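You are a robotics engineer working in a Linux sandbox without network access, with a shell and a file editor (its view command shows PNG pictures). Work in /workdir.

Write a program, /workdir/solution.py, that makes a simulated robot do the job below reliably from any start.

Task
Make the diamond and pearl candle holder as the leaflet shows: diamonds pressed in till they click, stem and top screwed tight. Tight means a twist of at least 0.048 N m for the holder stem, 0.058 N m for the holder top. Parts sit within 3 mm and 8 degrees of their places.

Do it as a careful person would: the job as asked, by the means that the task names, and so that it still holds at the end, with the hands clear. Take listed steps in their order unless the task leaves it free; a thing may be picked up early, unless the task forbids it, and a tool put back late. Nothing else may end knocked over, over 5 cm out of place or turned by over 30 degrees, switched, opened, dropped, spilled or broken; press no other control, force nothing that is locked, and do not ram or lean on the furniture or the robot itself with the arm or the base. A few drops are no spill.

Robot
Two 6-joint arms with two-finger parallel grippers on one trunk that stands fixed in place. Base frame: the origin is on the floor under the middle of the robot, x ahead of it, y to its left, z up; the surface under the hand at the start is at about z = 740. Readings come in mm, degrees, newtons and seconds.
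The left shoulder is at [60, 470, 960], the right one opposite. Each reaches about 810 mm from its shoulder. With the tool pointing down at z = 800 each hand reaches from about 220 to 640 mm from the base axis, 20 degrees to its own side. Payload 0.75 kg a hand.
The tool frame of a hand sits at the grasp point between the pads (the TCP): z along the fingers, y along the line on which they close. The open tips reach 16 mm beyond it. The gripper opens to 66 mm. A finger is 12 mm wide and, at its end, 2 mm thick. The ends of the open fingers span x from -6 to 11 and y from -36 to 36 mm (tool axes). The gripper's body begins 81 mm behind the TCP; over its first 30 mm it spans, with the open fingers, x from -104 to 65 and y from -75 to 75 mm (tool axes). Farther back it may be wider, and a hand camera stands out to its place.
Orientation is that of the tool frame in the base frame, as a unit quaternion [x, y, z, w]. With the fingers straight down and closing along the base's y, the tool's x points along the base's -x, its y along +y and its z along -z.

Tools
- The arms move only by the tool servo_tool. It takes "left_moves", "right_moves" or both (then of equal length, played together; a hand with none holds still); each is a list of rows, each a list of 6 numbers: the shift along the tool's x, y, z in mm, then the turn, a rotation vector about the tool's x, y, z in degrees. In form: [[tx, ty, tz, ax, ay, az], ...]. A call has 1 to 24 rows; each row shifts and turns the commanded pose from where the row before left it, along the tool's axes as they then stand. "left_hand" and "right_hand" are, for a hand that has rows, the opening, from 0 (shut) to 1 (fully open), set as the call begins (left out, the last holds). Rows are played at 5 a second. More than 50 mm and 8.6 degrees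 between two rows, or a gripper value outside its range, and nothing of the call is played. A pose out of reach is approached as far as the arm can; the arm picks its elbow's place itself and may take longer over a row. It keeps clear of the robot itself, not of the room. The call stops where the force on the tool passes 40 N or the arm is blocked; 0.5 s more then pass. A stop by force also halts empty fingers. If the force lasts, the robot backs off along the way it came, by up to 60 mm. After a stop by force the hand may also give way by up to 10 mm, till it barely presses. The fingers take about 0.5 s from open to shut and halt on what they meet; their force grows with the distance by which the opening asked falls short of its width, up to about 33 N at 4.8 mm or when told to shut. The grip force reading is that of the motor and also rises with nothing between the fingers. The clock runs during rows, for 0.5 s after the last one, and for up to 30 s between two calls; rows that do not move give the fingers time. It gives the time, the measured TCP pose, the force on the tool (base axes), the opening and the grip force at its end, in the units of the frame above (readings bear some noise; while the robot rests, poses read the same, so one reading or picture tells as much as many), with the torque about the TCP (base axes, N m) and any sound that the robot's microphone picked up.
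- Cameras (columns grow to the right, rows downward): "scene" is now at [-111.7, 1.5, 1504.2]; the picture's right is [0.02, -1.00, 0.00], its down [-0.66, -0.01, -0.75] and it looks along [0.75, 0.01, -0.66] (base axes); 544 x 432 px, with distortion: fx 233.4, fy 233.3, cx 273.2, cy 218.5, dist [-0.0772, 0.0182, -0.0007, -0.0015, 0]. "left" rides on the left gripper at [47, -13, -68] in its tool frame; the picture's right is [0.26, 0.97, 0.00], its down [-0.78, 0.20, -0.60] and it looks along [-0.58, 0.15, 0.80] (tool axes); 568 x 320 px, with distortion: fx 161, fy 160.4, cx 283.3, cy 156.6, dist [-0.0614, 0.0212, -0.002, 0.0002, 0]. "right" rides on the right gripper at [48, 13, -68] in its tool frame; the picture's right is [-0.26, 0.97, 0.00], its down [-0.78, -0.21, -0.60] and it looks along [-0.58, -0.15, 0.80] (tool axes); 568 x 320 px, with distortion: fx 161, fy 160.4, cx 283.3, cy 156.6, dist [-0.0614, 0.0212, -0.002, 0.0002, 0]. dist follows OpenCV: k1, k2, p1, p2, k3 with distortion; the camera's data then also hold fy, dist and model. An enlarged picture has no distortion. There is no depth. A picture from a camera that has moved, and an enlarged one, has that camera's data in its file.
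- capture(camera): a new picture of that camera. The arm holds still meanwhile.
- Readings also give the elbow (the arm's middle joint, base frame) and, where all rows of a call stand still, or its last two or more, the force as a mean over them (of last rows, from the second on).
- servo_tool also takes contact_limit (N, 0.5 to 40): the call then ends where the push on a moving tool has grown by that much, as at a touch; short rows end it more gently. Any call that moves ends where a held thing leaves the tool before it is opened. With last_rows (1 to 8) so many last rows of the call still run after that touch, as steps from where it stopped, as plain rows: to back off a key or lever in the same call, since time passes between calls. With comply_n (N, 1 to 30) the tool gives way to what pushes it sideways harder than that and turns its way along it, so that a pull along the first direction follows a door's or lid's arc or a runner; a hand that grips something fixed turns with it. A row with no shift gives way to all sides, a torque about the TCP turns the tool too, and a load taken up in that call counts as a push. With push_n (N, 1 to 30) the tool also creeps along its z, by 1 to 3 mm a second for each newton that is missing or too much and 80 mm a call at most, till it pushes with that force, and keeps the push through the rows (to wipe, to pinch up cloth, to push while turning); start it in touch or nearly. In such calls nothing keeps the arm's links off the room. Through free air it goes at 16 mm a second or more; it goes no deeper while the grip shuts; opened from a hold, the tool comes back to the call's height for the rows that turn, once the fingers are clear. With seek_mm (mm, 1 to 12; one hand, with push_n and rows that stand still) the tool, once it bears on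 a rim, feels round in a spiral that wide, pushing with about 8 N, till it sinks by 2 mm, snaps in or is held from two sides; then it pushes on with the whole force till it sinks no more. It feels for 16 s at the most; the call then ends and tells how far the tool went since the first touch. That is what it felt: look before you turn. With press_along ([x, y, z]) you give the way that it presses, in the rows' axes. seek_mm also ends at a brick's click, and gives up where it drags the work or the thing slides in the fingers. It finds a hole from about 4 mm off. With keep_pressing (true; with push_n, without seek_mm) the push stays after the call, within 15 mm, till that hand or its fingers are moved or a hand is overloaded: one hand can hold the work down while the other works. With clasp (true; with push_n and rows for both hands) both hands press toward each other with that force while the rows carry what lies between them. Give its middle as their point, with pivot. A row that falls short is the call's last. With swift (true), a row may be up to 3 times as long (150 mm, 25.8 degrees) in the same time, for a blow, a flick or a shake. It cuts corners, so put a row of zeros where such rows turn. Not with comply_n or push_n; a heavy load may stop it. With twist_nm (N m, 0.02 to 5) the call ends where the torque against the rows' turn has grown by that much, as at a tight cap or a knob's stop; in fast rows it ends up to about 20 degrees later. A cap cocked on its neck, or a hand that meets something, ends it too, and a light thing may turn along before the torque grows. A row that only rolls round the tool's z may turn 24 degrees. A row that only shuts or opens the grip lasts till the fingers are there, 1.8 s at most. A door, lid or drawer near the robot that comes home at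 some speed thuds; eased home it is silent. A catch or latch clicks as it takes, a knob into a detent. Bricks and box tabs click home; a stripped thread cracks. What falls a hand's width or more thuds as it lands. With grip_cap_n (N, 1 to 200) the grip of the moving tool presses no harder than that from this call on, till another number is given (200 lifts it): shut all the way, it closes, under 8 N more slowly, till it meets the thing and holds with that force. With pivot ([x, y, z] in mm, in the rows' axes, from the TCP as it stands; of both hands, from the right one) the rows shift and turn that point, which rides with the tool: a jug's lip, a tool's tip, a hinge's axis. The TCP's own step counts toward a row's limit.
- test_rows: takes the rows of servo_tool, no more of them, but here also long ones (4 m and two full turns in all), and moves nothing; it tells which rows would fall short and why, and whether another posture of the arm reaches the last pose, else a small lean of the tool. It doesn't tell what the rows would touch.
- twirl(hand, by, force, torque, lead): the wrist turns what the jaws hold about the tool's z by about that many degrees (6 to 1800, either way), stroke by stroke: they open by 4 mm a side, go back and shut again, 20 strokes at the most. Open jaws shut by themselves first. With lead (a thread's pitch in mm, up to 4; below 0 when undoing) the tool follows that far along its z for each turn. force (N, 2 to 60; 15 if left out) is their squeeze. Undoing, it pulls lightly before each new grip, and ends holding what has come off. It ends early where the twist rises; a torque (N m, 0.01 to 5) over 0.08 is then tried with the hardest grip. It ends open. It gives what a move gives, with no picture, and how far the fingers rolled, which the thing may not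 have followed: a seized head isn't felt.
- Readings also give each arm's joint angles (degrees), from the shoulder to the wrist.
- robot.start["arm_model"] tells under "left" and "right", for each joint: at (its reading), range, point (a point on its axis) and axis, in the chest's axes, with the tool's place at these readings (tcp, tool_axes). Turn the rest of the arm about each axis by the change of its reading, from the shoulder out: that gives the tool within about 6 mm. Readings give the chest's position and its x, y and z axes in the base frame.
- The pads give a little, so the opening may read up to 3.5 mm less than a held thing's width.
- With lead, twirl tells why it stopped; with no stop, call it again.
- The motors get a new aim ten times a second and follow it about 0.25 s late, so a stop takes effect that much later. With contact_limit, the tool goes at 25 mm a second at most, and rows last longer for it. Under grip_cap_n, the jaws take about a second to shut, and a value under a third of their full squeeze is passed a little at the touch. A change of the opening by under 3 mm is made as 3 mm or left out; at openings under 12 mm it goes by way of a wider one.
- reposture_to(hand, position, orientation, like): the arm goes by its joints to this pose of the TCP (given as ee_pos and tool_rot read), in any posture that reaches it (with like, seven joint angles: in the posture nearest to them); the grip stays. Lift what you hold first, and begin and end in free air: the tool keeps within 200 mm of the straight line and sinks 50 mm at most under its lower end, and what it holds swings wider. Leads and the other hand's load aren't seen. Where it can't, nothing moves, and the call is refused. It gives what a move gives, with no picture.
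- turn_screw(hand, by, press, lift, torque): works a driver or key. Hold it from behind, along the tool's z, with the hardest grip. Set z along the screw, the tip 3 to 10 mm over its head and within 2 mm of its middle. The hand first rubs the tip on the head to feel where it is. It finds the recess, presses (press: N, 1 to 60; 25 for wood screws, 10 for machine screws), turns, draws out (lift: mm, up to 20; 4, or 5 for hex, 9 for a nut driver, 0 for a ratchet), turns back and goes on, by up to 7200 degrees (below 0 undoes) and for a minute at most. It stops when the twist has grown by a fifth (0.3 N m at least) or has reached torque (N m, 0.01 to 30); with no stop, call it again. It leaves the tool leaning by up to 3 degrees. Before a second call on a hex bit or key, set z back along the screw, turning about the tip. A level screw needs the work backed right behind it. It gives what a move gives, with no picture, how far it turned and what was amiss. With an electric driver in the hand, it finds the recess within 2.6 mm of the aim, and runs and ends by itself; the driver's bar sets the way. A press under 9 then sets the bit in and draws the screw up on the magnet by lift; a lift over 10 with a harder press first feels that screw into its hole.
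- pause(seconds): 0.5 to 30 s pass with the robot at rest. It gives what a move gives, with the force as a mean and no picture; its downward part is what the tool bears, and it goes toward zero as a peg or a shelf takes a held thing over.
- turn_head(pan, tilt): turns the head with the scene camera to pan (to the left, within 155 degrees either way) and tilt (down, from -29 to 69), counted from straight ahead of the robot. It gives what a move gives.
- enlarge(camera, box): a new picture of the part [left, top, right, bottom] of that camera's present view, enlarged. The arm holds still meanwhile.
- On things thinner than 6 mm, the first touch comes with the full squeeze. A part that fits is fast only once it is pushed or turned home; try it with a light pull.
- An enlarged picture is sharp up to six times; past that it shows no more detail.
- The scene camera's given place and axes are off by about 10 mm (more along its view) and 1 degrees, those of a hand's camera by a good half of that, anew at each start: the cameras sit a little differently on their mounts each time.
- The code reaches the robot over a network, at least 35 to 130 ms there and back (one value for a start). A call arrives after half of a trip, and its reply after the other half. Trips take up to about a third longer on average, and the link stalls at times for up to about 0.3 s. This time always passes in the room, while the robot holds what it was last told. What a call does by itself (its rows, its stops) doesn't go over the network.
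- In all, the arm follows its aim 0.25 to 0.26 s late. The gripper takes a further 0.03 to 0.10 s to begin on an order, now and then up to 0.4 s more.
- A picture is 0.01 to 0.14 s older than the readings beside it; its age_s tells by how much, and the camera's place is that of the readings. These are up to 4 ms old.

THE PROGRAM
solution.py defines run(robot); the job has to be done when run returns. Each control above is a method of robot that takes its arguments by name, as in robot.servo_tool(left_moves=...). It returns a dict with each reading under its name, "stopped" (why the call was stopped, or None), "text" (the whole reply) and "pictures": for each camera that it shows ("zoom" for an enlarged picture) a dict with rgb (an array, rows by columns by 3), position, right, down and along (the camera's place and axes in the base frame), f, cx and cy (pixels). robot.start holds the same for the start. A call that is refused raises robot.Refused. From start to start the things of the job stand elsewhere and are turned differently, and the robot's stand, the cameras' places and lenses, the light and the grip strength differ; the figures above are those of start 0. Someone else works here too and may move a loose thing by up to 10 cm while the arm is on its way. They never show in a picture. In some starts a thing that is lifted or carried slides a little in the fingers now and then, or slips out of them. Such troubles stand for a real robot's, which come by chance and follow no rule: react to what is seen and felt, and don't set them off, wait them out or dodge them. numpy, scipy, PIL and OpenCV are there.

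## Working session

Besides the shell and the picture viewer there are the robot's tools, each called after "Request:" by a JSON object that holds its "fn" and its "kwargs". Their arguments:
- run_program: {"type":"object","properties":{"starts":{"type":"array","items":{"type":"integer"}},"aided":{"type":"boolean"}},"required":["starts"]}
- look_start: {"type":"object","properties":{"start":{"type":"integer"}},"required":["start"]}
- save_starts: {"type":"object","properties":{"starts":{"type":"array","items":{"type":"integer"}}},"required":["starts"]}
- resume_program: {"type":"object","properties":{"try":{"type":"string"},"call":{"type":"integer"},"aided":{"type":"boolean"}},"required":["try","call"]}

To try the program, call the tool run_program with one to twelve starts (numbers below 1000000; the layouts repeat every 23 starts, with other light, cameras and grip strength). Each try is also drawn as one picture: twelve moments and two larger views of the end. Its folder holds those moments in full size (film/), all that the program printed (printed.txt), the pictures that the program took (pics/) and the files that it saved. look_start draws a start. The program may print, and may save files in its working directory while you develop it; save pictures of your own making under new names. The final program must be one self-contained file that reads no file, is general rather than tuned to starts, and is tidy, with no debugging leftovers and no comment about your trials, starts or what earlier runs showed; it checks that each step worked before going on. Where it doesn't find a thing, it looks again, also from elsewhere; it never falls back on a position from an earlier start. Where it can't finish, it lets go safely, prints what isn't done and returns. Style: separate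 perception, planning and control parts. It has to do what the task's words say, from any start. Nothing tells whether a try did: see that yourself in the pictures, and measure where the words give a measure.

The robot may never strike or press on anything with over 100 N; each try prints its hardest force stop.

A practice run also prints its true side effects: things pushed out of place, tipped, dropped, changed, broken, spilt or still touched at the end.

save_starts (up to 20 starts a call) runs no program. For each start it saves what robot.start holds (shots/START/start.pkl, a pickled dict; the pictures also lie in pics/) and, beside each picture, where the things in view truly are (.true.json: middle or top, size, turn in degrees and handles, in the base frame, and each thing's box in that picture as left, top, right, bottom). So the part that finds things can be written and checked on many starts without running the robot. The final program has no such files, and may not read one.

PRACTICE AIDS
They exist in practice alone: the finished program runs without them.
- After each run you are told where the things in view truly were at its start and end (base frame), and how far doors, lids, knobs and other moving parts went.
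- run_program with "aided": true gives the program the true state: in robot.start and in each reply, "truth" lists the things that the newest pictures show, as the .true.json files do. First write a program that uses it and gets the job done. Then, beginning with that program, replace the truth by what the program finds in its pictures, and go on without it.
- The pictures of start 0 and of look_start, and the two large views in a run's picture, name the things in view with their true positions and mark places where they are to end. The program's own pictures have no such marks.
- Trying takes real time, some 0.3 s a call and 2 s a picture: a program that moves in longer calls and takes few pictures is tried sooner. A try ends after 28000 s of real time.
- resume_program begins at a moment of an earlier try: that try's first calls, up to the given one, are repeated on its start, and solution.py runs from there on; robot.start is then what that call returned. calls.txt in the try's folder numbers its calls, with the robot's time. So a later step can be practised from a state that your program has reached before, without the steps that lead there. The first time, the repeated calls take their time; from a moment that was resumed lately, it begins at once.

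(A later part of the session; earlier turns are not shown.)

```bash
cd /workdir; cat src/50_arm* src/60_rig*
```

```text
# ======================================================================================
# Control: the arms and cameras
# ======================================================================================

STILL = [0.0] * 6


class Arm:
    """One arm, commanded in true poses: it makes up for its joints' offsets, sag and friction."""

    # How far a joint trails its command, in degrees: with its weight (per N m) and against its travel.
    SAG = np.array([0.0, 0.136, 0.11, 0.6, 0.6, 0.0])
    DRAG = np.array([0.15, 0.17, 0.33, 0.16, 0.18, 0.2])
    DRAG_PER_LOAD = np.array([0.0, 0.077, 0.0, 0.0, 0.0, 0.0])
    GIVE = np.array([0.4, 0.2, 0.17, 0.9, 0.9, 0.0])  # degrees for each N m of a push
    SLACK = np.array([0.06, 0.06, 0.1, 0.15, 0.15, 0.4])  # errors that are not worth a move

    def __init__(self, robot, side, calibration):
        self.robot, self.side, self.calibration = robot, side, calibration
        self.sign = 1 if side == "left" else -1
        self.kinematics = calibration.kinematics[side]
        self.held, self.heard, self.lens = None, "", robot.start["pictures"][side]
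        self.take(robot.start)
        self.command = self.order = None

    def take(self, reply):
        """Takes over the readings of a reply."""
        name = self.side + "_"
        self.read_pose = read_pose(reply, self.side)
        self.read_joints = np.array(reply[name + "joint angles"])[Kinematics.JOINTS]
        self.gap = reply[name + "finger_gap"]
        self.heard += str(reply.get("heard", ""))
        return reply

    @property
    def pose(self):
        return self.calibration.true_pose(self.side, self.read_pose, self.read_joints)

    @property
    def joints(self):
        rough = self.read_joints + self.calibration.joint_errors(self.side, self.read_joints)
        fine = self.kinematics.solve(self.pose, rough)
        return fine if fine is not None and np.abs(fine - rough).max() < 0.5 else rough

    def lead(self, q, way):
        """How far the command has to lie beyond q for the joints to come to rest there, travelling that way."""
        loads = self.kinematics.loads(q)
        return way * (self.DRAG + self.DRAG_PER_LOAD * np.abs(loads)) - self.SAG * loads

    def rows_for(self, order):
        """Rows that command some true joint angles."""
        self.order = order
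        return self.rows_to(self.kinematics.forward(order - self.calibration.joint_errors(self.side, order)))

    def rows_to(self, target):
        """Rows that take the commanded pose to `target`, rounded as the robot rounds them."""
        step = difference(target, self.command)
        rows = []
        for left in range(math.ceil(max(np.linalg.norm(step[3:]) / 48, np.linalg.norm(step[:3]) / 8.2, 1)), 0, -1):
            move = inverse(self.command) @ blend(self.command, target, 1 / left)
            row = np.round(np.r_[move[:3, 3], rotation_vector(move[:3, :3])], 1)
            self.command = self.command @ pose(rotation(row[3:]), row[:3])
            rows.append(row.tolist())
        return rows

    def play(self, rows, gap=None, **options):
        """Plays rows, in as many calls as it takes, until one is stopped."""
        if gap is not None:
            options[self.side + "_hand"] = float(np.clip(gap / OPENING, 0, 1))
        for i in range(0, len(rows), 24):
            reply = self.take(self.robot.servo_tool(**{self.side + "_moves": rows[i:i + 24]}, **options))
            if reply["stopped"]:
                self.command = None
                break
        return reply

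    def follow(self, path, gap=None, **options):
        """Goes through joint angles, one row each, and comes to rest."""
        if self.command is None:
            self.synchronise()
        start = self.joints
        path = np.array([start] + list(path))
        moving = np.abs(path - start).max(0) > self.SLACK
        before, rows, way = self.order, [], np.sign(path[-1] - start)
        for last, q in zip(path, path[1:]):
            way = np.where(np.abs(q - last) > 0.08, np.sign(q - last), way)
            rows += self.rows_for(np.where(moving, q + self.lead(q, way), before))
        return self.play(rows + [STILL], gap, **options)

    def solve(self, poses):
        """Joint angles for some poses in a row, as far as they are in reach."""
        path = [self.joints]
        for T in poses:
            if (q := self.kinematics.solve(T, path[-1])) is None:
                break
            path.append(q)
        return path[1:]

    def move(self, target, step=7.0):
        """Goes straight to a pose, by up to `step` mm a row."""
        start = self.pose
        way = difference(target, start)
        count = math.ceil(max(np.linalg.norm(way[3:]) / step, np.linalg.norm(way[:3]) / min(step, 6), 1))
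        return self.follow(self.solve(blend(start, target, k / count) for k in range(1, count + 1)))

    def descend(self, target):
        """Comes onto a pose in a straight line, slowly at the end."""
        way = self.pose[:3, 3] - target[:3, 3]
        if np.linalg.norm(way) > 13:
            reply = self.move(shifted(target, unit(way) * 8))
            if reply["stopped"]:
                return reply
        return self.move(target, 4.6)

    def rise(self, height):
        return self.move(shifted(self.pose, Z * height))

    def miss(self, target, point):
        """How far a point that rides with the tool is from where it would be at some pose."""
        return transform(self.pose, point) - transform(target, point)

    def aim(self, target, point, tolerance, tries=4):
        """Comes down onto a pose, and again while a point of the tool lands too far to one side."""
        for attempt in range(tries):
            if attempt or np.linalg.norm(self.miss(target, point)) > 13:
                reply = self.move(shifted(target, Z * 8))
                if reply["stopped"]:
                    break
            reply = self.move(target, 4.6)
            if reply["stopped"] or np.linalg.norm(self.miss(target, point)[:2]) < tolerance:
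                break
        return reply

    def turn_about(self, point, angle, step, **options):
        """Rolls the tool about a line along its z axis, keeping up its push. Returns the reply and the turn made."""
        start, q, rows = self.pose @ pose(position=point), self.joints, []
        ahead = self.order - q
        for part in np.linspace(0, angle, math.ceil(abs(angle) / step) + 1)[1:]:
            q = self.kinematics.solve(start @ pose(rotation(Z * part)) @ pose(position=-point), q)
            rows += self.rows_for(q + ahead)
        before = self.read_joints[5]
        return self.play(rows, **options), abs(self.read_joints[5] - before)

    def press(self, force, point=(0, 0, 0), rows=6, rest=2, **options):
        """Leans straight down with a point of the tool, harder by about that many newtons."""
        if self.command is None:
            self.synchronise()
        before = self.order
        extra = self.GIVE * self.kinematics.torques(self.joints, -Z * force, transform(self.pose, point))
        ramp = [row for k in range(1, rows + 1) for row in self.rows_for(before + extra * k / rows)]
        return self.play(ramp + [STILL] * rest, **options)

    def ease(self):
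        """Stops leaning on anything."""
        if self.command is None:
            self.synchronise()
        else:
            self.play(self.rows_for(self.joints + self.lead(self.joints, np.zeros(6))))

    def synchronise(self):
        """Commands the pose at which the arm stands, after a call that has changed the command by itself."""
        q = self.joints
        self.order = q + self.lead(q, np.zeros(6))
        self.command = self.kinematics.forward(self.order - self.calibration.joint_errors(self.side, q))
        self.take(self.robot.reposture_to(
            hand=self.side, position=self.command[:3, 3].tolist(),
            orientation=Rotation.from_matrix(self.command[:3, :3]).as_quat().tolist()))

    def set_gap(self, gap, rows=4, **options):
        return self.play([STILL] * rows, gap, **options)

    def holds(self):
        return self.held is not None and self.gap > 0.6 * self.held.kind.width

    def view(self, picture):
        return self.calibration.place(View(picture, self.side, self.read_pose[:3, 3], self.read_joints, self.gap))

    def zoom(self, points):
        """An enlarged picture that holds some points."""
        whole = self.view(self.lens)
        whole.T = self.pose @ self.calibration.mount(self.side)
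        return self.view(self.robot.enlarge(camera=self.side, box=zoom_box(whole, points))["pictures"]["zoom"])


def zoom_box(view, points):
    """The box of a whole picture, of the same proportions, to enlarge so as to see some points."""
    pixels = view.project(points)
    low, high, size = pixels.min(0), pixels.max(0), np.array([view.width, view.height], float)
    extent = size * np.clip(((high - low) / size).max(), 1 / 6.5, 0.6)
    corner = np.clip((low + high - extent) / 2, 0, size - extent)
    return [int(round(c)) for c in (*corner, *(corner + extent))]


# ======================================================================================
# Control: getting about and looking
# ======================================================================================


class Trouble(Exception):
    """A step did not go as planned and may be tried afresh."""


def check(reply, doing):
    if reply["stopped"]:
        raise Trouble(f"{doing}: {reply['stopped']}")


class Rig:
    """Both arms and all cameras, with what is known about them and about the table."""

    def __init__(self, robot):
        self.robot = robot
        self.calibration = Calibration(robot.start)
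        self.arms = [Arm(robot, side, self.calibration) for side in SIDES]
        self.scene = Scene({}, [ROBOT_PLATE])

    def arms_for(self, point):
        return sorted(self.arms, key=lambda arm: np.linalg.norm(point - arm.kinematics.shoulder))

    def heard(self, sound):
        return any(sound in arm.heard for arm in self.arms)

    def forget_sounds(self):
        for arm in self.arms:
            arm.heard = ""

    def go(self, arm, q, gap=None, solids=None):
        """Takes an arm to a posture, keeping the hand and what it holds away from things."""
        if q is None:
            raise Trouble(f"a pose is out of the {arm.side} arm's reach")
        narrows = gap is not None and gap < arm.gap
        spheres = hand_spheres(arm.side, round(gap if narrows else arm.gap))
        spheres = spheres if arm.held is None else np.vstack([spheres, arm.held.spheres()])
        route = plan_route(arm.kinematics, arm.joints, q, spheres, solids or self.scene.solids())
        check(arm.follow(route, gap if narrows else None), f"moving the {arm.side} arm")
        if gap is not None and abs(gap - arm.gap) > 2:
            arm.set_gap(gap, 2)

    def swing(self, arm, q):
        """Takes an arm to a posture the direct way."""
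        if q is None:
            raise Trouble(f"a pose is out of the {arm.side} arm's reach")
        check(arm.follow(joint_path(arm.kinematics, [arm.joints, q])), f"turning the {arm.side} wrist")

    def park(self, arm, solids=None):
        q = posture(arm.kinematics, pose(DOWNWARD, (290, 470 * arm.sign, 990)))
        if effort(q, arm.joints) > 8:
            self.go(arm, q, None if arm.held else OPENING, solids)

    def use(self, arm):
        """Gets the other arm out of this one's way."""
        for other in self.arms:
            if other is not arm:
                self.park(other)
        return arm

    def overview(self):
        """A picture of the whole table."""
        for arm in self.arms:
            self.park(arm)
        whole = self.calibration.place(View(self.robot.capture(camera="scene")["pictures"]["scene"], "scene"))
        replies = [self.robot.enlarge(camera="scene", box=zoom_box(whole, tile)) for tile in TILES]
        return overhead(whole, [self.calibration.place(View(r["pictures"]["zoom"], "scene")) for r in replies])

    def survey(self):
        """Finds the stands, the foot and the loose parts anew."""
        scene, view = self.scene, self.overview()
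        trace_view(view)
        for stand, fit in find_stands(view).items():
            place = view.on_plane(view.project(fit.T[:3, 3]), TABLE)
            if np.linalg.norm(place - scene.stands[stand][:3, 3]) > 6:
                trace("STAND MOVED", stand.name, place - scene.stands[stand][:3, 3])
                scene.stands[stand] = flattened(pose(fit.T[:3, :3], place))
        search = Search(view, scene)
        known = scene.foot and measure_holder(view, scene.foot.T, scene.mounted, span=8)
        found = search.best(FOOT)[1]
        found = found and measure_holder(view, flattened(found.T), scene.mounted, span=8)
        trace("holder", *[fit and (round(fit.support, 2), fit.T[:3, 3]) for fit in (known, found)])
        if found and (not known or found.support > known.support + 0.08):
            scene.foot, scene.displaced = Part(FOOT, flattened(found.T)), True
        elif known:
            scene.foot.T = flattened(known.T)
        else:
            raise Trouble("the foot is not in sight")
        scene.loose = search.loose_parts([arm.held.kind for arm in self.arms if arm.held])
        scene.pegs = search.pegs()

    def face(self, arm, points, slope, distance=110.0, avoid=()):
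        """Aims the hand's camera at some points, at that angle from the vertical, and returns the direction."""
        middle, now = (points.min(0) + points.max(0)) / 2, arm.joints
        distance += np.linalg.norm(points - middle, axis=1).max() * 0.8

        def cost(q, direction):
            apart = min((angle_between(direction, other) for other in avoid), default=45)
            return 0.1 * effort(q, now) + abs(angle_between(direction, -Z) - slope) + 2 * max(45 - apart, 0)

        for farther in (0, 50, 110):
            for q, direction in viewpoints(arm, middle, distance + farther, self.scene.solids(), cost):
                self.go(arm, q, None if arm.held else OPENING)
                return direction
        raise Trouble(f"the {arm.side} hand cannot get a close view")

    def look_at(self, arm, points, slopes):
        """Close views of some points, one at each of some angles from the vertical and all well apart."""
        views, directions = [], []
        for slope in slopes:
            directions.append(self.face(arm, points, slope, avoid=directions))
            views.append(arm.zoom(points))
        return views

    def calibrate(self):
        """Finds the errors of all cameras and joints from pictures of the fingers and the two stands."""
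        self.robot.turn_head(pan=0, tilt=48)
        view, scene = self.overview(), self.scene
        scene.walls = [ROBOT_PLATE, *filter(None, [find_leaflet(view)])]
        fits = find_stands(view)
        if len(fits) < len(STANDS):
            raise Trouble("a stand is not in sight")
        seen = {stand: inverse(view.T) @ fit.T for stand, fit in fits.items()}
        marks = {stand: self.calibration.add_landmark(fit.T) for stand, fit in fits.items()}
        for stand, mark in marks.items():
            self.calibration.add(view, mark, fit_shape([view], stand.shape, view.T @ seen[stand], LOOSE, (2, 1.5)))
        stem = rod(85, 0, 100).moved(self.calibration.landmark(marks[DIAMOND_STAND]))
        solids = scene.walls + [Solid(pose(position=(620, 0, TABLE)), (340, 700, 68)), stem]
        for arm in self.arms:
            self.sight_fingers(arm, view, solids)
            nearest = min(STANDS, key=lambda stand: np.linalg.norm(fits[stand].T[:3, 3] - arm.kinematics.shoulder))
            self.sight_stand(arm, nearest, marks[nearest], solids)
            self.park(arm, solids)
        scene.stands = {stand: self.calibration.landmark(mark) for stand, mark in marks.items()}
        trace("residuals", [round(float(np.linalg.norm(self.calibration.residual(s))), 1) for s in self.calibration.sightings])

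    def sight_fingers(self, arm, table, solids):
        """Looks at the hand's own fingertips where bare table lies behind them."""
        def upper_part(view, points):
            return transform(inverse(view.hand), points)[:, 2] < -15

        tips, eye = box((-8, 3, 14), (-50, -40, -28, 28, 40, 50), (-10, 5, 22)), self.calibration.mount(arm.side)[:3, 3]
        light = cv2.erode(np.minimum(table.gray / np.median(table.gray), 1), disc(12))

        def darkness(T):
            camera, rays = transform(T, eye), (tips - eye) @ T[:3, :3].T
            return -sample(light, table.project(camera + rays * (TABLE - camera[2]) / rays[:, 2:])[None]).mean()

        poses = [pose(rotation(Z * yaw) @ DOWNWARD, (x, y * arm.sign, 862))
                 for x in (300, 350, 400) for y in range(150, 500, 60) for yaw in range(0, 360, 30)]
        fits = []
        for T in sorted(poses, key=darkness):
            q = posture(arm.kinematics, T)
            if q is None or clearance(hand_spheres(arm.side, OPENING), T, solids) < 20:
                continue
            self.go(arm, q, OPENING, solids)
            view = arm.zoom(transform(arm.pose, box((0,), (-52, 52), (-15, 30))))
            shape = Shape(finger_ends(view.gap), contrast=1, spacing=0.6)
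            fit = locate(view, shape, view.hand, self.calibration.doubt(view, None), 0.5, upper_part)
            fit = fit_shape([view], shape, fit.T, LOOSE, (0.6, 0.5), upper_part)
            trace("fingers", arm.side, round(fit.support, 2), fit.count, difference(fit.T, view.hand))
            fits.append((fit.support * (np.linalg.norm(difference(fit.T, view.hand)[:3]) < 4.5), fit, view))
            if fits[-1][0] > 0.78 or len(fits) == 4:
                break
        support, fit, view = max(fits, key=lambda entry: entry[0], default=(0, None, None))
        if support < 0.55:
            raise Trouble(f"the {arm.side} hand's fingers were not made out")
        self.calibration.add(view, None, fit)

    def sight_stand(self, arm, stand, mark, solids, wanted=7):
        """Looks at a stand from postures that differ as much as they can."""
        options = [q for distance in (280, 200) for q, direction in viewpoints(
            arm, self.calibration.landmark(mark)[:3, 3], distance, solids, lambda q, _: effort(q, arm.read_joints),
            22.0, SIGHT_LINES[:1]) if direction[2] < -0.6]
        tried, good = [], 0
        while options and good < wanted and len(tried) < 2 * wanted:
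            tried.append(max(options, key=lambda q: min((effort(q, other) for other in tried), default=0)))
            self.go(arm, tried[-1], OPENING, solids)
            T = self.calibration.landmark(mark)
            view = arm.zoom(transform(T, stand.shape.solids[0] * (1.2 if good else 1.6)))
            fit = locate(view, stand.shape, T, self.calibration.doubt(view, mark), 1.5)
            fit = fit_shape([view], stand.shape, fit.T, LOOSE, (2, 1.5))
            trace("stand", arm.side, round(fit.support, 2), fit.count, difference(fit.T, T))
            if fit.support > 0.62 and fit.count > 80:
                self.calibration.add(view, mark, fit)
                good += 1
        if good < 4:
            raise Trouble(f"the {arm.side} hand's camera did not make out the {stand.name}")
```

```bash
cd /workdir; cat src/70_handling* src/90_job*
```

```text
# ======================================================================================
# Control: taking, putting down and mounting
# ======================================================================================


class Worker:
    """Handles the parts, and checks after each move that it did what it was meant to."""

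    def __init__(self, rig):
        self.rig, self.scene = rig, rig.scene
        self.probing = 0.0  # the direction in which to try next when a part bears on a rim

    def inspect(self, part):
        """Measures a roughly placed part from close by; tells whether it is there."""
        arm = self.rig.use(self.rig.arms_for(part.position)[0])
        views = self.rig.look_at(arm, part.outline(12), (10, 40))
        fit = measure_part(views, part, self.scene)
        trace_fit("inspect " + part.kind.name, fit, part, views)
        if fit.support < SURE:
            return False
        part.T = fit.T
        if part.kind in (WHITE_PEARL, PINK_PEARL):
            part.kind = PINK_PEARL if is_pink(views[0], part) else WHITE_PEARL
        return True

    def inspect_holder(self, arm, slope):
        """Measures the holder from close by, at that angle from the vertical."""
        self.rig.face(self.rig.use(arm), np.vstack([part.outline() for part in self.scene.holder()]), slope, 80)
        self.measure_holder(arm)

    def measure_holder(self, arm):
        """Looks where the holder stands now."""
        scene = self.scene
        view = arm.zoom(np.vstack([part.outline(7) for part in scene.holder()]))
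        held = [arm.held.moved(view.hand)] if arm.held else []
        fit = measure_holder(view, scene.foot.T, scene.mounted, held, 7.0, 180 if scene.displaced else 9)
        trace_fit("  holder", fit, scene.foot, [view])
        if fit.support < SURE:
            raise Trouble("the holder is no longer where it was")
        scene.foot.T, scene.displaced = fit.T, False

    def examine(self, arm, T):
        """Looks how the part lies between the fingers, on the way to the tool pose T."""
        self.rig.go(self.rig.use(arm), plan_showing(arm, T, self.scene))
        held = arm.held
        view = arm.zoom(transform(arm.pose, held.outline(8)))
        fit = measure_held(view, held)
        trace_fit("  held", fit, held, [view], view.hand)
        if not arm.holds() or fit.support < 0.7 * SURE:
            raise Trouble(f"the {held.kind.name} is not seen between the fingers")
        arm.held = upright_in_hand(Part(held.kind, fit.T))

    def reach(self, arm, T, doing, tolerance=3.0):
        """Comes straight onto a pose; goes back if something is in the way."""
        start = arm.pose
        reply = arm.descend(T)
        miss = arm.miss(T, FINGERTIPS)
        trace("  reach", doing, miss, reply["stopped"])
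        if reply["stopped"] or np.linalg.norm(miss) > tolerance:
            arm.move(start)
            raise Trouble(f"{doing}: {reply['stopped'] or 'something is in the way'}")

    def shut(self, arm, squeeze, least, most):
        """Closes the fingers and tells whether they hold something of about the expected width."""
        arm.set_gap(0, 5 if squeeze > 40 else 8, grip_cap_n=squeeze)
        trace("  shut", arm.gap)
        return least - 3.5 < arm.gap < most + 3.5

    def grip(self, arm, grasp, T):
        """Comes onto the tool pose T and shuts the fingers there."""
        kind = grasp.held.kind
        self.reach(arm, T, f"reaching for the {kind.name}")
        if not self.shut(arm, kind.squeeze, kind.width, max(kind.width, grasp.gap - 6) if kind.ball else kind.width):
            arm.set_gap(grasp.gap, 3)
            arm.move(shifted(arm.pose, grasp.back))
            raise Trouble(f"the fingers missed the {kind.name}")

    def let_go(self, arm, kind, rise):
        arm.set_gap(release_gap(kind, arm.gap), 3)
        arm.held = None
        arm.rise(rise)

    def approach(self, arm, grasp):
        self.rig.go(self.rig.use(arm), posture(arm.kinematics, shifted(grasp.tool, grasp.back), BARELY), grasp.gap)

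    def pick(self, arm, part, grasp):
        """Takes a part after a last look at it, and lifts it."""
        self.approach(arm, grasp)
        view = arm.zoom(part.outline(7))
        fit = confirm_part(view, part)
        trace_fit("  confirm", fit, part, [view])
        if fit.support < 0.7 * SURE:
            raise Trouble(f"the {part.kind.name} is no longer where it was")
        shift = fit.T[:3, 3] - part.position
        part.T = shifted(part.T, shift)
        self.grip(arm, grasp, shifted(grasp.tool, shift))
        arm.held = settled(upright_in_hand(part.moved(inverse(arm.pose))))
        self.scene.loose = [other for other in self.scene.loose if other is not part]
        check(arm.move(shifted(arm.pose, grasp.back), 6.0), f"lifting the {part.kind.name}")

    def tow(self):
        """Slides the foot, which is too heavy for the fingers to lift, to where both hands reach it."""
        foot, arms = self.scene.foot, self.rig.arms_for(self.scene.foot.position)
        self.inspect_holder(arms[0], 20)
        for arm in arms:
            places = plan_slide(arm, self.scene)
            cost, grasp = plan_tow(arm, places, self.scene)
            trace("tow", arm.side, cost, places[::6])
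            if grasp is not None:
                break
        else:
            raise Trouble("there is no way to take hold of the foot")
        planned = foot.T
        self.approach(arm, grasp)
        self.measure_holder(arm)
        self.grip(arm, grasp, foot.T @ inverse(planned) @ grasp.tool)
        start = arm.pose
        reply = arm.follow(arm.solve(sliding_poses(arm, start, foot.position, places)))
        trace("  towed", reply["stopped"], arm.gap, reply[arm.side + "_force"])
        foot.T = flattened(arm.pose @ inverse(start) @ foot.T)
        arm.ease()
        self.let_go(arm, grasp.held.kind, 35)
        check(reply, "sliding the foot")
        self.measure_holder(arm)

    def set_down(self, arm):
        """Leaves the held part on the table, as near to upright as the hand can put it, and returns it."""
        kind, spots, solids = arm.held.kind, free_spots(arm, self.scene), self.scene.solids()
        T = plan_rest(arm, arm.held, spots, solids)[1]
        T = plan_release(arm, spots, solids) if T is None else T
        if T is None:
            raise Trouble(f"there is no way to put the {kind.name} down")
        self.rig.go(self.rig.use(arm), posture(arm.kinematics, shifted(T, Z * 35), BARELY))
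        self.reach(arm, T, f"putting the {kind.name} down", 6.0)
        part = arm.held.moved(arm.pose)
        self.let_go(arm, kind, 35)
        self.scene.loose.append(part)
        return part

    def insert(self, arm, seat, T):
        """Lowers the held part onto its seat and lets it go there."""
        kind, travel = seat.kind, seat.entry - seat.proud
        self.rig.go(self.rig.use(arm), posture(arm.kinematics, shifted(T, Z * (travel + HOVER)), BARELY))
        self.measure_holder(arm)
        T = upright_over(T, arm.held, self.scene.place(seat) + Z * seat.proud)
        self.rig.forget_sounds()
        for attempt in range(4):
            self.probing += 137.5
            goal = shifted(T, heading(self.probing) * 1.6 * (attempt > 0))
            if self.enter(arm, goal, travel):
                break
            arm.rise(9)
        else:
            arm.rise(HOVER)
            raise Trouble(f"the {kind.name} does not go into its place")
        if travel > 8:
            arm.move(goal, 5.0)
            trace_truth("  down", arm, goal)
        if kind in THREADS:
            arm.press(5, arm.held.position, 3)
            trace_truth("  pressed", arm, goal)
        arm.ease()
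        self.scene.mounted.append(seat)
        self.let_go(arm, kind, travel + HOVER)

    def enter(self, arm, T, travel):
        """Takes the held part the first millimetres of its way to T; tells whether it went in."""
        held = arm.held
        end = held.position - held.axis * held.kind.height(0)
        check(arm.aim(shifted(T, Z * (travel + 2.5)), end, 0.8), f"bringing the {held.kind.name} to its place")
        trace_truth("  over", arm, shifted(T, Z * (travel + 2.5)), end)
        reply = arm.move(shifted(T, Z * (travel - min(travel + 1, 6.5))), 4.6)
        trace_truth("  in", arm, shifted(T, Z * travel), end)
        return not reply["stopped"] and travel - arm.miss(T, end)[2] > min(travel / 2, 3.2)

    def sits(self, arm, seat, proud=0.0):
        """Looks from the side whether a part is in its place on the holder."""
        self.inspect_holder(arm, 50)
        parts = self.scene.holder()
        expected = parts.pop(1 + self.scene.mounted.index(seat))
        expected.T = shifted(expected.T, Z * proud)
        view = arm.zoom(expected.outline(8))
        fit = confirm_part(view, expected, parts)
        trace_fit("  sits", fit, expected, [view])
        return fit.support > 0.7 * SURE and np.linalg.norm(fit.T[:3, 3] - expected.position) < 3.0

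    def press_home(self, arm, seat):
        """Presses on a diamond with the shut fingers, harder and harder, until it clicks."""
        lift = Z * (DIAMOND.height(180) + 1.0)
        _, T = plan_press(arm, self.scene.place(seat) + lift, self.scene.solids())
        if T is None:
            raise Trouble("a diamond is out of reach")
        self.rig.go(arm, posture(arm.kinematics, shifted(T, Z * 22), BARELY), 0)
        self.measure_holder(arm)
        T[:3, 3] = self.scene.place(seat) + lift - T[:3, :3] @ FINGERTIPS
        self.reach(arm, T, "reaching for a diamond", 4.0)
        for more, rows in ((15, 5), (6, 3), (6, 3), (6, 3)):
            reply = arm.press(more, FINGERTIPS, rows, 3)
            trace("  press", more, reply[arm.side + "_force"], arm.miss(T, FINGERTIPS), arm.heard)
            if self.rig.heard("snap") or reply["stopped"]:
                break
        arm.rise(25)
        if not self.rig.heard("snap"):
            raise Trouble("a diamond has not clicked")

    def screw(self, arm, seat):
        """Turns a part that stands on its thread, stroke by stroke, until the twist tells twice that it is tight."""
        kind, thread, turned, stops = seat.kind, THREADS[seat.kind], 0.0, 0
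        clear = kind.height(180) - thread.grip[2] + TIP + 12

        def grip_pose(above=0.0):
            proud = max(seat.proud - PITCH * turned / 360, 0)
            return wound_back(arm, self.scene.place(seat) + Z * (proud + above), thread.grip)

        self.rig.go(arm, posture(arm.kinematics, grip_pose(clear), BARELY), thread.gap)
        while stops < 2:
            self.measure_holder(arm)
            self.reach(arm, grip_pose(), f"reaching for the {kind.name}", 4.0)
            gripped = self.shut(arm, thread.squeeze, kind.width, kind.width)
            if gripped:
                arm.press(thread.push, thread.grip, 2, 1)
                step, twist = (2.5, thread.tight) if stops else (7.5, thread.seated)
                reply, stroke = arm.turn_about(thread.grip, STROKE, step, twist_nm=twist)
                turned += stroke
                stops = 0 if "torque" not in (reply["stopped"] or "") else 2 if stops and stroke < 45 else 1
                trace_turn(f"  stroke {stroke:.0f} {turned:.0f} {stops}", arm, reply)
                if stops == 2:
                    arm.press(thread.push, thread.grip, 2, 1)
                    trace_turn("  extra", arm, arm.turn_about(thread.grip, thread.extra, 2.5)[0])
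                arm.ease()
                self.scene.foot.T[:2, 3] = transform(arm.pose, thread.grip)[:2]
            arm.set_gap(thread.gap, 3)
            going_on = gripped and stops < 2 and turned < 6 * 360
            check(arm.rise(14 if going_on else clear), f"leaving the {kind.name}")
            if going_on:
                self.rig.swing(arm, posture(arm.kinematics, grip_pose(14), BARELY))
            elif stops < 2:
                raise Trouble(f"the {kind.name} does not get tight")


# ======================================================================================
# The job
# ======================================================================================

ATTEMPTS = 10


class Job:
    """Works through the leaflet's steps, and starts a step afresh when something goes wrong in it."""

    def __init__(self, robot):
        self.robot, self.rig = robot, Rig(robot)
        self.worker, self.scene = Worker(self.rig), self.rig.scene
        self.pending = None  # the seat of a part that has been put in but is not yet checked and fast
        self.steps = [None] + [seat.kind for seat in SEATS]

    def run(self):
        while self.steps:
            trace_step(self)
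            for attempt in range(ATTEMPTS):
                try:
                    self.rig.calibrate() if self.steps[0] is None else self.mount(self.steps[0])
                    break
                except (Trouble, self.robot.Refused) as trouble:
                    print("Trying again:", trouble)
                    trace("TROUBLE", trouble)
                    self.clear_hands(keep=attempt % 2 == 0)
            else:
                print("Not done:", ", ".join(kind.name for kind in self.steps if kind))
                break
            del self.steps[0]
        self.clear_hands()

    def clear_hands(self, keep=False):
        """Gets both hands out of the way, and empty unless they are to keep what they hold."""
        for arm in self.rig.arms:
            try:
                if not arm.holds():
                    arm.held = None
                elif not keep:
                    self.worker.set_down(arm)
                self.rig.park(arm)
            except (Trouble, self.robot.Refused) as trouble:
                print("While clearing the hands:", trouble)
                trace("TROUBLE 2", trouble)

    def mount(self, kind):
        """One step of the leaflet."""
        self.rig.survey()
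        if not workable(self.scene.foot.position, self.rig.arms[0].kinematics.shoulder):
            self.clear_hands()
            self.worker.tow()
        elif self.scene.displaced:
            self.worker.inspect_holder(min(self.rig.arms, key=Arm.holds), 20)
        if self.pending is None:
            self.pending = self.put_in(kind)
        seat, arm = self.pending, self.rig.use(self.arm_for(self.pending))
        if not self.worker.sits(arm, seat, seat.proud if kind in THREADS else 0):
            self.scene.mounted.remove(seat)
            self.pending = None
            raise Trouble(f"the {kind.name} is not in its place")
        if kind is DIAMOND and not self.rig.heard("snap"):
            self.worker.press_home(arm, seat)
        if kind in THREADS:
            self.worker.screw(arm, seat)
            if not self.worker.sits(arm, seat):
                raise Trouble(f"the {kind.name} is not fully screwed down")
        self.pending = None

    def arm_for(self, seat):
        """Of the arms that reach a seat well, the one that is nearer to it now."""
        place = self.scene.place(seat)
        return min(self.rig.arms, key=lambda arm: np.linalg.norm(arm.pose[:3, 3] - place)
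                   + 30 * max(np.linalg.norm((place - arm.kinematics.shoulder)[:2]) - 570, 0))

    def take(self, part, planners=(plan_grasp, plan_any_grasp)):
        """Picks up a part with the arm that does so best, and returns that arm; None if neither can."""
        for plan in planners[:None if part.kind.ball else 1]:
            for arm in self.rig.arms_for(part.position):
                cost, grasp = plan(arm, part, self.scene)
                trace("grasp", plan.__name__, arm.side, round(cost, 1), grasp and np.r_[angle_between(grasp.tool[:3, 2], -Z), angle_between(grasp.held.axis, -Z), grasp.held.position, grasp.gap].round())
                if grasp is not None:
                    self.worker.pick(arm, part, grasp)
                    return arm
        return None

    def fetch(self, kind):
        """Picks up the nearest loose part of some kind that can be had and returns the arm that holds it."""
        awkward = []
        for part in sorted(self.scene.loose, key=lambda part: part.position[0]):
            if part.kind is not kind:
                continue
            if not self.worker.inspect(part):
                self.scene.loose.remove(part)
                self.scene.dismissed.append(part)
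            elif part.kind is kind:
                if arm := self.take(part, (plan_grasp,)):
                    return arm
                awkward.append(part)
        for part in awkward:
            if arm := self.take(part):
                return arm
        raise Trouble(f"no {kind.name} is to be had")

    def way_in(self, arm):
        """The seat and tool pose for the part in a hand; None if it has to be taken differently first."""
        seats = self.scene.free_seats(arm.held.kind)[:None if arm.held.kind is DIAMOND else 1]
        return plan_mount(arm, arm.held, seats, self.scene)[1] if mountable(arm.held) else None

    def put_in(self, kind):
        """Brings a part to its seat, turning it upright on the table first if need be, and returns the seat."""
        arm = next(filter(Arm.holds, self.rig.arms), None) or self.fetch(kind)
        for _ in range(5):
            way = self.way_in(arm)
            self.worker.examine(arm, arm.pose if way is None else way[1])
            if way := self.way_in(arm):
                self.worker.insert(arm, *way)
                return way[0]
            part = self.worker.set_down(arm)
            arm = self.worker.inspect(part) and self.take(part)
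            if not arm:
                break
        raise Trouble(f"the {kind.name} could not be turned upright")


def run(robot):
    Job(robot).run()
```

```bash
cd /workdir; cat src/30_survey* dev/devlib.py dev/devrun.py; cat dev/t28.py
```

```text
# ======================================================================================
# Perception: the whole table, from the head's camera
# ======================================================================================

WORK_AREA = ((240.0, 800.0), (-590.0, 590.0))
TILES = [box((x - 140, x + 140), (y - 155, y + 155), (TABLE + 10,)) for x in (350, 610) for y in (420, 140, -140, -420)]
MAP_SCALE = 1.25  # pixels per millimetre of the table
LEAST_SHARE = 0.11  # of an outline that has to match for a closer look to be worth while


def overhead(whole, tiles):
    """Joins the head camera's pictures into one that looks straight down from the same eye."""
    (near, far), (right, left) = WORK_AREA
    x, y, z = whole.eye
    rows, columns = int((far - near) * MAP_SCALE), int((left - right) * MAP_SCALE)
    view = View({"rgb": np.zeros((rows, columns, 3), np.uint8), "position": whole.eye, "right": -Y, "down": -X,
                 "along": -Z, "f": (z - TABLE) * MAP_SCALE, "cx": (left - y) * MAP_SCALE,
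                 "cy": (far - x) * MAP_SCALE}, "scene")
    view.stated, view.turn = whole.stated, inverse(whole.T) @ view.T
    points = view.on_plane(np.dstack(np.meshgrid(np.arange(columns), np.arange(rows))), TABLE).astype(np.float32)
    base = sample(whole.rgb, whole.project(points)).astype(np.float32)
    total, weight = 1e-3 * base, np.full((rows, columns, 1), 1e-3, np.float32)
    for tile in tiles:
        pixels = tile.project(points)
        border = np.minimum(pixels - 2, [tile.width - 3, tile.height - 3] - pixels).min(2)
        inside = border > 0
        colours = sample(tile.rgb, pixels)[inside].astype(np.float32)
        share = np.minimum(border[inside], 40)[:, None] ** 2 / 400
        total[inside] += share * colours * np.median(base[inside] / np.maximum(colours, 1), 0)
        weight[inside] += share
    view.rgb = np.clip(total / weight, 0, 255).astype(np.uint8)
    return view


def find_stands(view):
    """The fits of the two dark stands, by kind, as far as they are seen."""
    found = {}
    for darkness in (0.42, 0.33, 0.52):
        for pixels in blobs(opened(view.gray < darkness * np.median(view.gray), 6), 12000 * MAP_SCALE**2):
            centre, _, angle = cv2.minAreaRect(view.on_plane(pixels, TABLE + 7)[:, :2].astype(np.float32))
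            options = [(fit_shape([view], kind.shape, flat_pose(*centre, angle + turn), (1.5, 1.5, 5, 15, 15, 15),
                                  (10, 6, 4, 2.5, 1.5)), kind) for kind in STANDS for turn in (0, 90)]
            fit, kind = max(options, key=lambda option: option[0].support - abs(option[0].T[2, 3] - TABLE) / 150)
            if fit.support > (found[kind].support if kind in found else 0.5):
                found[kind] = fit
        if len(found) == len(STANDS):
            break
    return found


def balanced(view):
    """The picture in units of the table's colour, smoothed a little."""
    rgb = cv2.GaussianBlur(view.rgb, (0, 0), 0.8).astype(np.float32)
    table = view.gray[::4, ::4] > 0.6 * np.percentile(view.gray, 80)
    return rgb / np.median(rgb[::4, ::4][table], 0)


def hue_masks(view):
    red, green, blue = cv2.split(balanced(view) + 0.02)
    return {
        "purple": (blue > 1.17 * green) & (red > 1.05 * green) & (blue > 0.55),
        "pink": (red > 1.3 * green) & (red > 1.1 * blue) & (blue > 0.85 * green) & (red > 0.45),
        "cream": (red > np.where(red > 1.04 * blue, 0.9, 1.2)) & (red < 1.2 * green) & (blue > 0.7 * red),
        "tan": (red > 1.45 * blue) & (green > 1.15 * blue) & (red > 0.5),
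    }


def find_leaflet(view):
    """A box that holds the leaflet, or None."""
    red, _, blue = cv2.split(balanced(view))
    paper = opened(closed(red > np.where(red > 1.07 * blue, 1.05, 1.4), 6), 9)
    pieces = [pixels for pixels in blobs(paper, 900 * MAP_SCALE**2) if pixels[:, 1].min() < 10]
    if not pieces:
        return None
    corners = view.on_plane(cv2.convexHull(np.vstack(pieces).astype(np.int32))[:, 0], TABLE)
    yaw = min(np.arange(-40, 40, 0.5), key=lambda yaw: (corners.mean(0) - corners).dot(heading(yaw)).max())
    depth, across = corners @ heading(yaw), corners @ heading(yaw + 90)
    edge = across[depth < depth.min() + 25]
    middle = heading(yaw) * (depth.min() + 97) + heading(yaw + 90) * (edge.min() + edge.max()) / 2
    return Solid(shifted(flat_pose(*middle[:2], yaw), Z * 150), (100, max(np.ptp(edge) / 2, 420 - np.ptp(edge) / 2) + 12, 150))


class Search:
    """Looks for parts in one wide picture, striking out whatever it has accounted for."""

    def __init__(self, view, scene):
        self.view, self.scene, self.hues = view, scene, hue_masks(view)
        self.scale = view.scale(view.on_plane(np.array([view.width, view.height]) / 2, TABLE))
        self.edges = EdgeMap(view, min(MAP_SCALE / self.scale, 1.0))
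        self.open, self.matches = np.ones((view.height, view.width), bool), {}
        for wall in scene.walls:
            self.strike(silhouette(view, transform(wall.T, box(*[(-h, h) for h in wall.half]))))
        outlines = np.zeros((view.height, view.width), np.uint8)
        for stand, T in scene.stands.items():
            seen = fit_shape([view], stand.shape, T, (0.3, 0.3, 1, 5, 5, 1), (5, 3, 2)).T
            corners = transform(seen, stand.shape.solids[0])
            cv2.polylines(outlines, [hull(view, corners), hull(view, corners[1::2])], True, 1, int(5 * self.scale))
        self.edges.erase(outlines > 0)
        sharp = (view.sharpness > 3.6) & (outlines == 0)
        self.busy = closed(sharp | self.hues["purple"] | self.hues["pink"], 9 * self.scale)

    def strike(self, mask):
        self.open &= ~mask
        self.edges.erase(mask)
        self.matches = {key: found for key, found in self.matches.items()
                        if not any(mask[inside].any() for _, _, inside in found)}

    def account_for(self, part):
        pieces = [part.outline(1.5)] if part.kind is not STEM else [
            transform(part.T, corners * [1.4, 1.4, 1.02]) for corners in STEM.shape.solids]
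        for points in pieces:
            self.strike(silhouette(self.view, points))

    def best(self, kind):
        """The likeliest place of a part of some kind: how well it matches there, and the part."""
        found, mask = [], self.busy & self.open
        for pixels in blobs(opened(mask, 30 * self.scale) if kind is FOOT else mask, 3 * kind.radius * self.scale**2):
            if kind.hue:
                pixels = pixels[self.hues[kind.hue][pixels[:, 1], pixels[:, 0]]]
            if len(pixels) > 40 * self.scale**2 and np.ptp(pixels, axis=0).max() > kind.radius * self.scale:
                key = kind, pixels.tobytes()
                self.matches[key] = self.matches.get(key) or self.match(kind, pixels)
                found += self.matches[key]
        found = [match for match in found if not any(
            other.kind is kind and np.linalg.norm(other.position - match[1].position) < 12 for other in self.scene.dismissed)]
        return max(found, key=lambda match: match[0], default=(0.0, None))[:2]

    def match(self, kind, pixels):
        view, found = self.view, []
        places = view.on_plane(pixels, TABLE + min(kind.radius, 20))
        middle, span = (places.min(0) + places.max(0)) / 2, np.ptp(places, axis=0) / 2
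        span = np.full(2, 18.0) if kind is FOOT else span + (6 if kind.ball else 0.3 * kind.radius)
        shifts = box(*[np.arange(-s, s, 1 / MAP_SCALE) for s in span[:2]], (0,))
        poses = [pose(R, view.on_plane(view.project(middle), TABLE + kind.height(angle_between(R[:, 2], Z))))
                 for R in kind.orientations({FOOT: 4, STEM: 8}.get(kind, 18))]
        matches = match_shape([self.edges], kind.shape, poses, shifts)
        for _, share, T in matches[:2] + [match for match in matches[2:] if match[2][2, 2] > 0.99][:1]:
            pixel, upright = view.project(T[:3, 3]), T[2, 2] > 0.99
            level = self.scene.level(view.on_plane(pixel, T[2, 3] + 12))
            if upright and kind in (DIAMOND, STEM):
                level, share = max(level - 7.5, TABLE), share * (1.5 if kind is STEM and level > TABLE else 1)
            T = pose(T[:3, :3], view.on_plane(pixel, T[2, 3] + level - TABLE))
            part = Part(kind, fit_shape([view], kind.shape, T, (3, 3, 3, 3, 3, 0.5), (3, 2, 1.5), self.struck).T)
            inside = np.nonzero(silhouette(view, part.outline()))
            if len(inside[0]):
                hue = self.hues[kind.hue][inside].mean() / (0.6 if kind.ball else 0.2) if kind.hue else 1.0
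                found.append((share * min(hue, 1.0) * self.open[inside].mean(), part, inside))
        return found

    def struck(self, view, points):
        pixels = np.clip(np.rint(view.project(points)).astype(int), 0, [view.width - 1, view.height - 1])
        return ~self.open[pixels[:, 1], pixels[:, 0]]

    def loose_parts(self, held):
        """The parts that are neither mounted nor, by their kinds, held; the surest of each kind first."""
        for part in self.scene.holder():
            self.account_for(part)
        parts = []
        for kind in (CANDLE, PINK_PEARL, BAND, TOP, STEM, WHITE_PEARL, DIAMOND):
            for _ in self.scene.free_seats(kind)[held.count(kind):]:
                share, part = self.best(kind)
                trace("  found", kind.name, round(share, 2), part and part.position)
                if share < LEAST_SHARE:
                    break
                parts.append(part)
                self.account_for(part)
        return parts

    def pegs(self):
        spots = [self.view.on_plane(pixels.mean(0), TABLE + 17)
                 for pixels in blobs(self.hues["tan"] & self.open, 20 * self.scale**2)]
        return [rod(5.5, TABLE, TABLE + 20.5, centre=spot[:2]) for spot in spots if self.scene.level(spot) > TABLE]


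import pickle as _pickle, time as _time
np.set_printoptions(precision=2,suppress=True,linewidth=200)
DOWN=np.diag([-1.,1,-1])
def ori(yaw=0,pitch=0,roll=0): return rotation([0,0,yaw])@DOWN@rotation([0,pitch,0])@rotation([roll,0,0])
_out=None
def P(*a):
    global _out
    if _out is None: _out=open('o.txt','w')
    print(*a,file=_out,flush=True)
def trace(*a): P(*a)
def _strip(r):
    r=dict(r); r['pictures']={k:{a:b for a,b in p.items() if a!='rgb'} for k,p in (r.get('pictures') or {}).items()}; return r
class Logged:
    def __init__(s,robot):
        s._r=robot; s.start=robot.start; s.Refused=robot.Refused; s._f=open('log.pks','wb'); s.n=0; s.last=robot.start; s.truth=robot.start.get('truth'); s.time=0
        _pickle.dump(('start',{},_strip(robot.start)),s._f)
    def __getattr__(s,name):
        def call(**kw):
            s.n+=1
            try: r=getattr(s._r,name)(**kw)
            except s.Refused as e:
                _pickle.dump((name,kw,str(e)),s._f); s._f.flush(); raise
            _pickle.dump((name,kw,_strip(r)),s._f); s._f.flush(); s.last=r; s.time=r.get('time',s.time)
            if r.get('truth') is not None: s.truth=r['truth']
            return r
        return call


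# ---------------- development wrapper
import os as _os, io as _io, traceback as _tb
_R=None; _n=[0]; _t0=_time.process_time(); _w0=_time.time()
def P(*a):
    global _out
    if _out is None: _out=open('o.txt','w')
    print('[%d]'%(_R.n+_R.base) if _R else '',*a,file=_out,flush=True)
_NAMES={'holder foot':'holder foot','white pearl':'large white pearl','pink pearl':'large pink pearl','pearl band':'pearl band','candle':'votive candle','diamond':'large diamond','holder stem':'holder stem','holder top':'holder top'}
_OFF={'holder foot':-9,'diamond':3.6,'candle':-7.6}
def _truth(part,T):
    c=T[:3,3]-T[:3,2]*_OFF.get(part.kind.name,0); o=[t for t in _R.fresh or [] if t['name']==_NAMES[part.kind.name]]
    if not o: return ''
    t=min(o,key=lambda t:np.linalg.norm(np.array(t['centre'])-c))
    return 'err %s truetilt %s'%((c-np.array(t['centre'])).round(1),t['tilt'])+(' yawerr %.0f'%wrap(azimuth_of(T[:3,0])-t['yaw'],60) if part.kind is FOOT else '')
def _draw(name,views,shape,T,T0=None):
    ims=[]
    for v in views:
        im=cv2.resize(v.rgb[...,::-1],None,fx=1,fy=1)
        for U,c in((T0,(0,0,255)),(T,(0,255,0))):
            if U is None: continue
            for u in visible_contour(v,shape,U).pixels[::2]: cv2.circle(im,tuple(np.rint(u*16).astype(int)),10,c,-1,cv2.LINE_AA,4)
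        ims.append(im)
    _os.makedirs('fits',exist_ok=True); cv2.imwrite('fits/%04d_%s.jpg'%(_R.n+_R.base,name.split()[0]),np.hstack(ims))
def trace_fit(name,fit,part,views,frame=np.eye(4)):
    T=frame@fit.T
    P(name,'sup %.2f n %d'%(fit.support,fit.count),'at',T[:3,3].round(1),'tilt %.0f'%angle_between(T[:3,2],Z),'moved',(fit.T[:3,3]-part.position).round(1),'%.0f deg'%angle_between(fit.T[:3,2],part.axis),_truth(part,T))
    _draw(name,views,part.kind.shape,T)
    _os.makedirs('cases',exist_ok=True)
    _dump((name,fit,Part(part.kind,part.T.copy()),views,_J.scene,_R.fresh,[a.held for a in _J.rig.arms]),'cases/%04d_%s.pkl'%(_R.n+_R.base,name.split()[0]),True)
def trace_view(v):
    _os.makedirs('fits',exist_ok=True); cv2.imwrite('fits/%04d_map.jpg'%(_R.n+_R.base),v.rgb[...,::-1])
    _os.makedirs('cases',exist_ok=True); _dump((v,_J.scene,_R.whole),'cases/%04d_map.pkl'%(_R.n+_R.base),True)
def trace_truth(name,arm,T,point=(0,0,0)):
    P(name,'miss',arm.miss(T,point).round(1),'F',_R.readings[arm.side+'_force'],'gap',arm.gap,_R.readings['stopped'] or '')
def trace_turn(name,arm,reply):
    extra=''
    if _R.truth is not None:
        _R.capture(camera='scene'); t={u['name']:u for u in _R.fresh}; f=t.get('holder foot')
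        extra=' '.join('%s %s yaw %.0f t%s'%(k[7:],t[k]['centre'],wrap(t[k]['yaw']-(f['yaw'] if f and k!='holder foot' else 0)),t[k]['tilt']) for k in('holder foot','holder stem','holder top') if k in t and t[k]['centre'][0]<430)
    P(name,arm.pose[:3,3].round(1),'F',reply[arm.side+'_force'],'Mz',reply[arm.side+'_wrist_torque'][2],'gap',arm.gap,(reply['stopped'] or '')[:60],extra)
def _singletons():
    d={('g',k):v for k,v in globals().items() if isinstance(v,(type,Kind,Stand))and getattr(v,'__module__',None)==Kind.__module__}
    d.update({('seat',i):s for i,s in enumerate(SEATS)}); d['robot']=_R; return d
class _Pk(_pickle.Pickler):
    def persistent_id(s,o): return s.ids.get(id(o))
    def reducer_override(s,o):
        if isinstance(o,View):
            st={k:v for k,v in o.__dict__.items() if k not in('gray','gradient','grain','sharpness')}
            st['rgb']=None if not s.rgb else ('png',cv2.imencode('.png',o.rgb)[1].tobytes()); return (object.__new__,(View,),st)
        return NotImplemented
class _Un(_pickle.Unpickler):
    def persistent_load(s,k): return _singletons()[k]
def _dump(o,f,rgb=False):
    with open(f,'wb') as h: p=_Pk(h); p.ids={id(v):k for k,v in _singletons().items()}; p.rgb=rgb; p.dump(o)
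def trace_step(job):
    k=len(job.steps); P('=== STEP',14-k,job.steps[0] and job.steps[0].name,'t %.0f cpu %.0f wall %.0f'%(_R.time,_time.process_time()-_t0,_time.time()-_w0))
    _dump((job,_R.n+_R.base,_R.readings),'step%02d.pkl'%(14-k))
class Logged2(Logged):
    base=0; fresh=None; whole=None
    def __getattr__(s,name):
        call=Logged.__getattr__(s,name)
        def f(**kw):
            r=call(**kw)
            if name in('capture','enlarge'): s.fresh=r.get('truth')
            else: s.readings=r
            if name=='capture': s.whole=r.get('truth')
            return r
        return f
_run=run
def run(robot):
    global _R,_J
    _R=Logged2(robot); _R.readings=robot.start
    if RESUME and robot.start.get('time',1)>0:
        _J,_R.base,_=_Un(open('/workdir/runs/'+RESUME,'rb')).load()
    else: _J=Job(_R)
    try: _J.run()
    except Exception: P(_tb.format_exc()); raise
    P('END t %.0f cpu %.0f wall %.0f'%(_R.time,_time.process_time()-_t0,_time.time()-_w0),'left',len(_J.steps))
exec(open('/workdir/dev/cases.py').read())
C=[]
for n,(name,fit,part,views,scene,truth,helds) in cases('034_*/cases/*_holder.pkl'):
    t=[t for t in truth if t['name']=='holder foot'][0]; v=views[0]; arm=SIDES.index(v.camera)
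    yaw=azimuth_of(part.T[:3,0]); yaw+=wrap(t['yaw']-yaw,60)
    off={('3','left'):(-.5,-.3),('3','right'):(0,-1.8),('0','left'):(1.6,-2.4),('0','right'):(2.2,.3)}[n[5],v.camera]
    C.append((n,v,flat_pose(t['centre'][0]+off[0],t['centre'][1]+off[1],yaw),scene.mounted,[helds[arm].moved(v.hand)] if helds[arm] else [],fit.support))
def setfoot(p):
    FOOT.shape=Shape([lathe([(p['r0'],0),(p['r1'],p['h1']),(p['r2'],p['h2'])],48)],[Rim(r,p['h'],1,tuple(c)) for c in SOCKETS for r in (p['ro'],p['ri'])]+[Rim(p['co'],p['h'],1),Rim(p['ci'],p['h'],1)],spacing=1.5)
def quick(c):
    n,v,T,m,o,_=c; parts=[Part(SET_DIAMOND if s.kind is DIAMOND else s.kind,s.T) for s in m]
    return fit_shape([v],Group([Part(FOOT,np.eye(4))]+parts,[x.moved(inverse(T)) for x in o]),T,(.01,.01,1,3,3,1.5),(1.4,1,.7))
if __name__=='__main__':
    p=dict(r0=49,r1=49.6,h1=3,r2=46.5,h2=8,h=17.5,ro=8.8,ri=6.5,co=8.8,ci=5.4); st=dict(r0=.6,r1=.3,h1=1,r2=.6,h2=.7,h=.5,ro=.2,ri=.2,co=.3,ci=.3)
    setfoot(p); S=[list(c) for c in C[::2]]
    def ev(up=False):
        setfoot(p); F=[quick(c) for c in S]
        if up:
            for c,f in zip(S,F): c[2]=f.T
        return np.mean([f.support for f in F]),np.mean([f.T[2,3] for f in F])
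    ev(1); best=ev(1); print(len(S),best)
    for rnd in range(2):
        for k in p:
            for sg in(1,-1):
                moved=False
                while 1:
                    p[k]+=sg*st[k]/(1+rnd); e=ev()
                    if e[0]>best[0]+.0005: best=ev(1); moved=True
                    else: p[k]-=sg*st[k]/(1+rnd); break
                if moved: break
        print(best,{k:round(v,2) for k,v in p.items()},flush=True)
```

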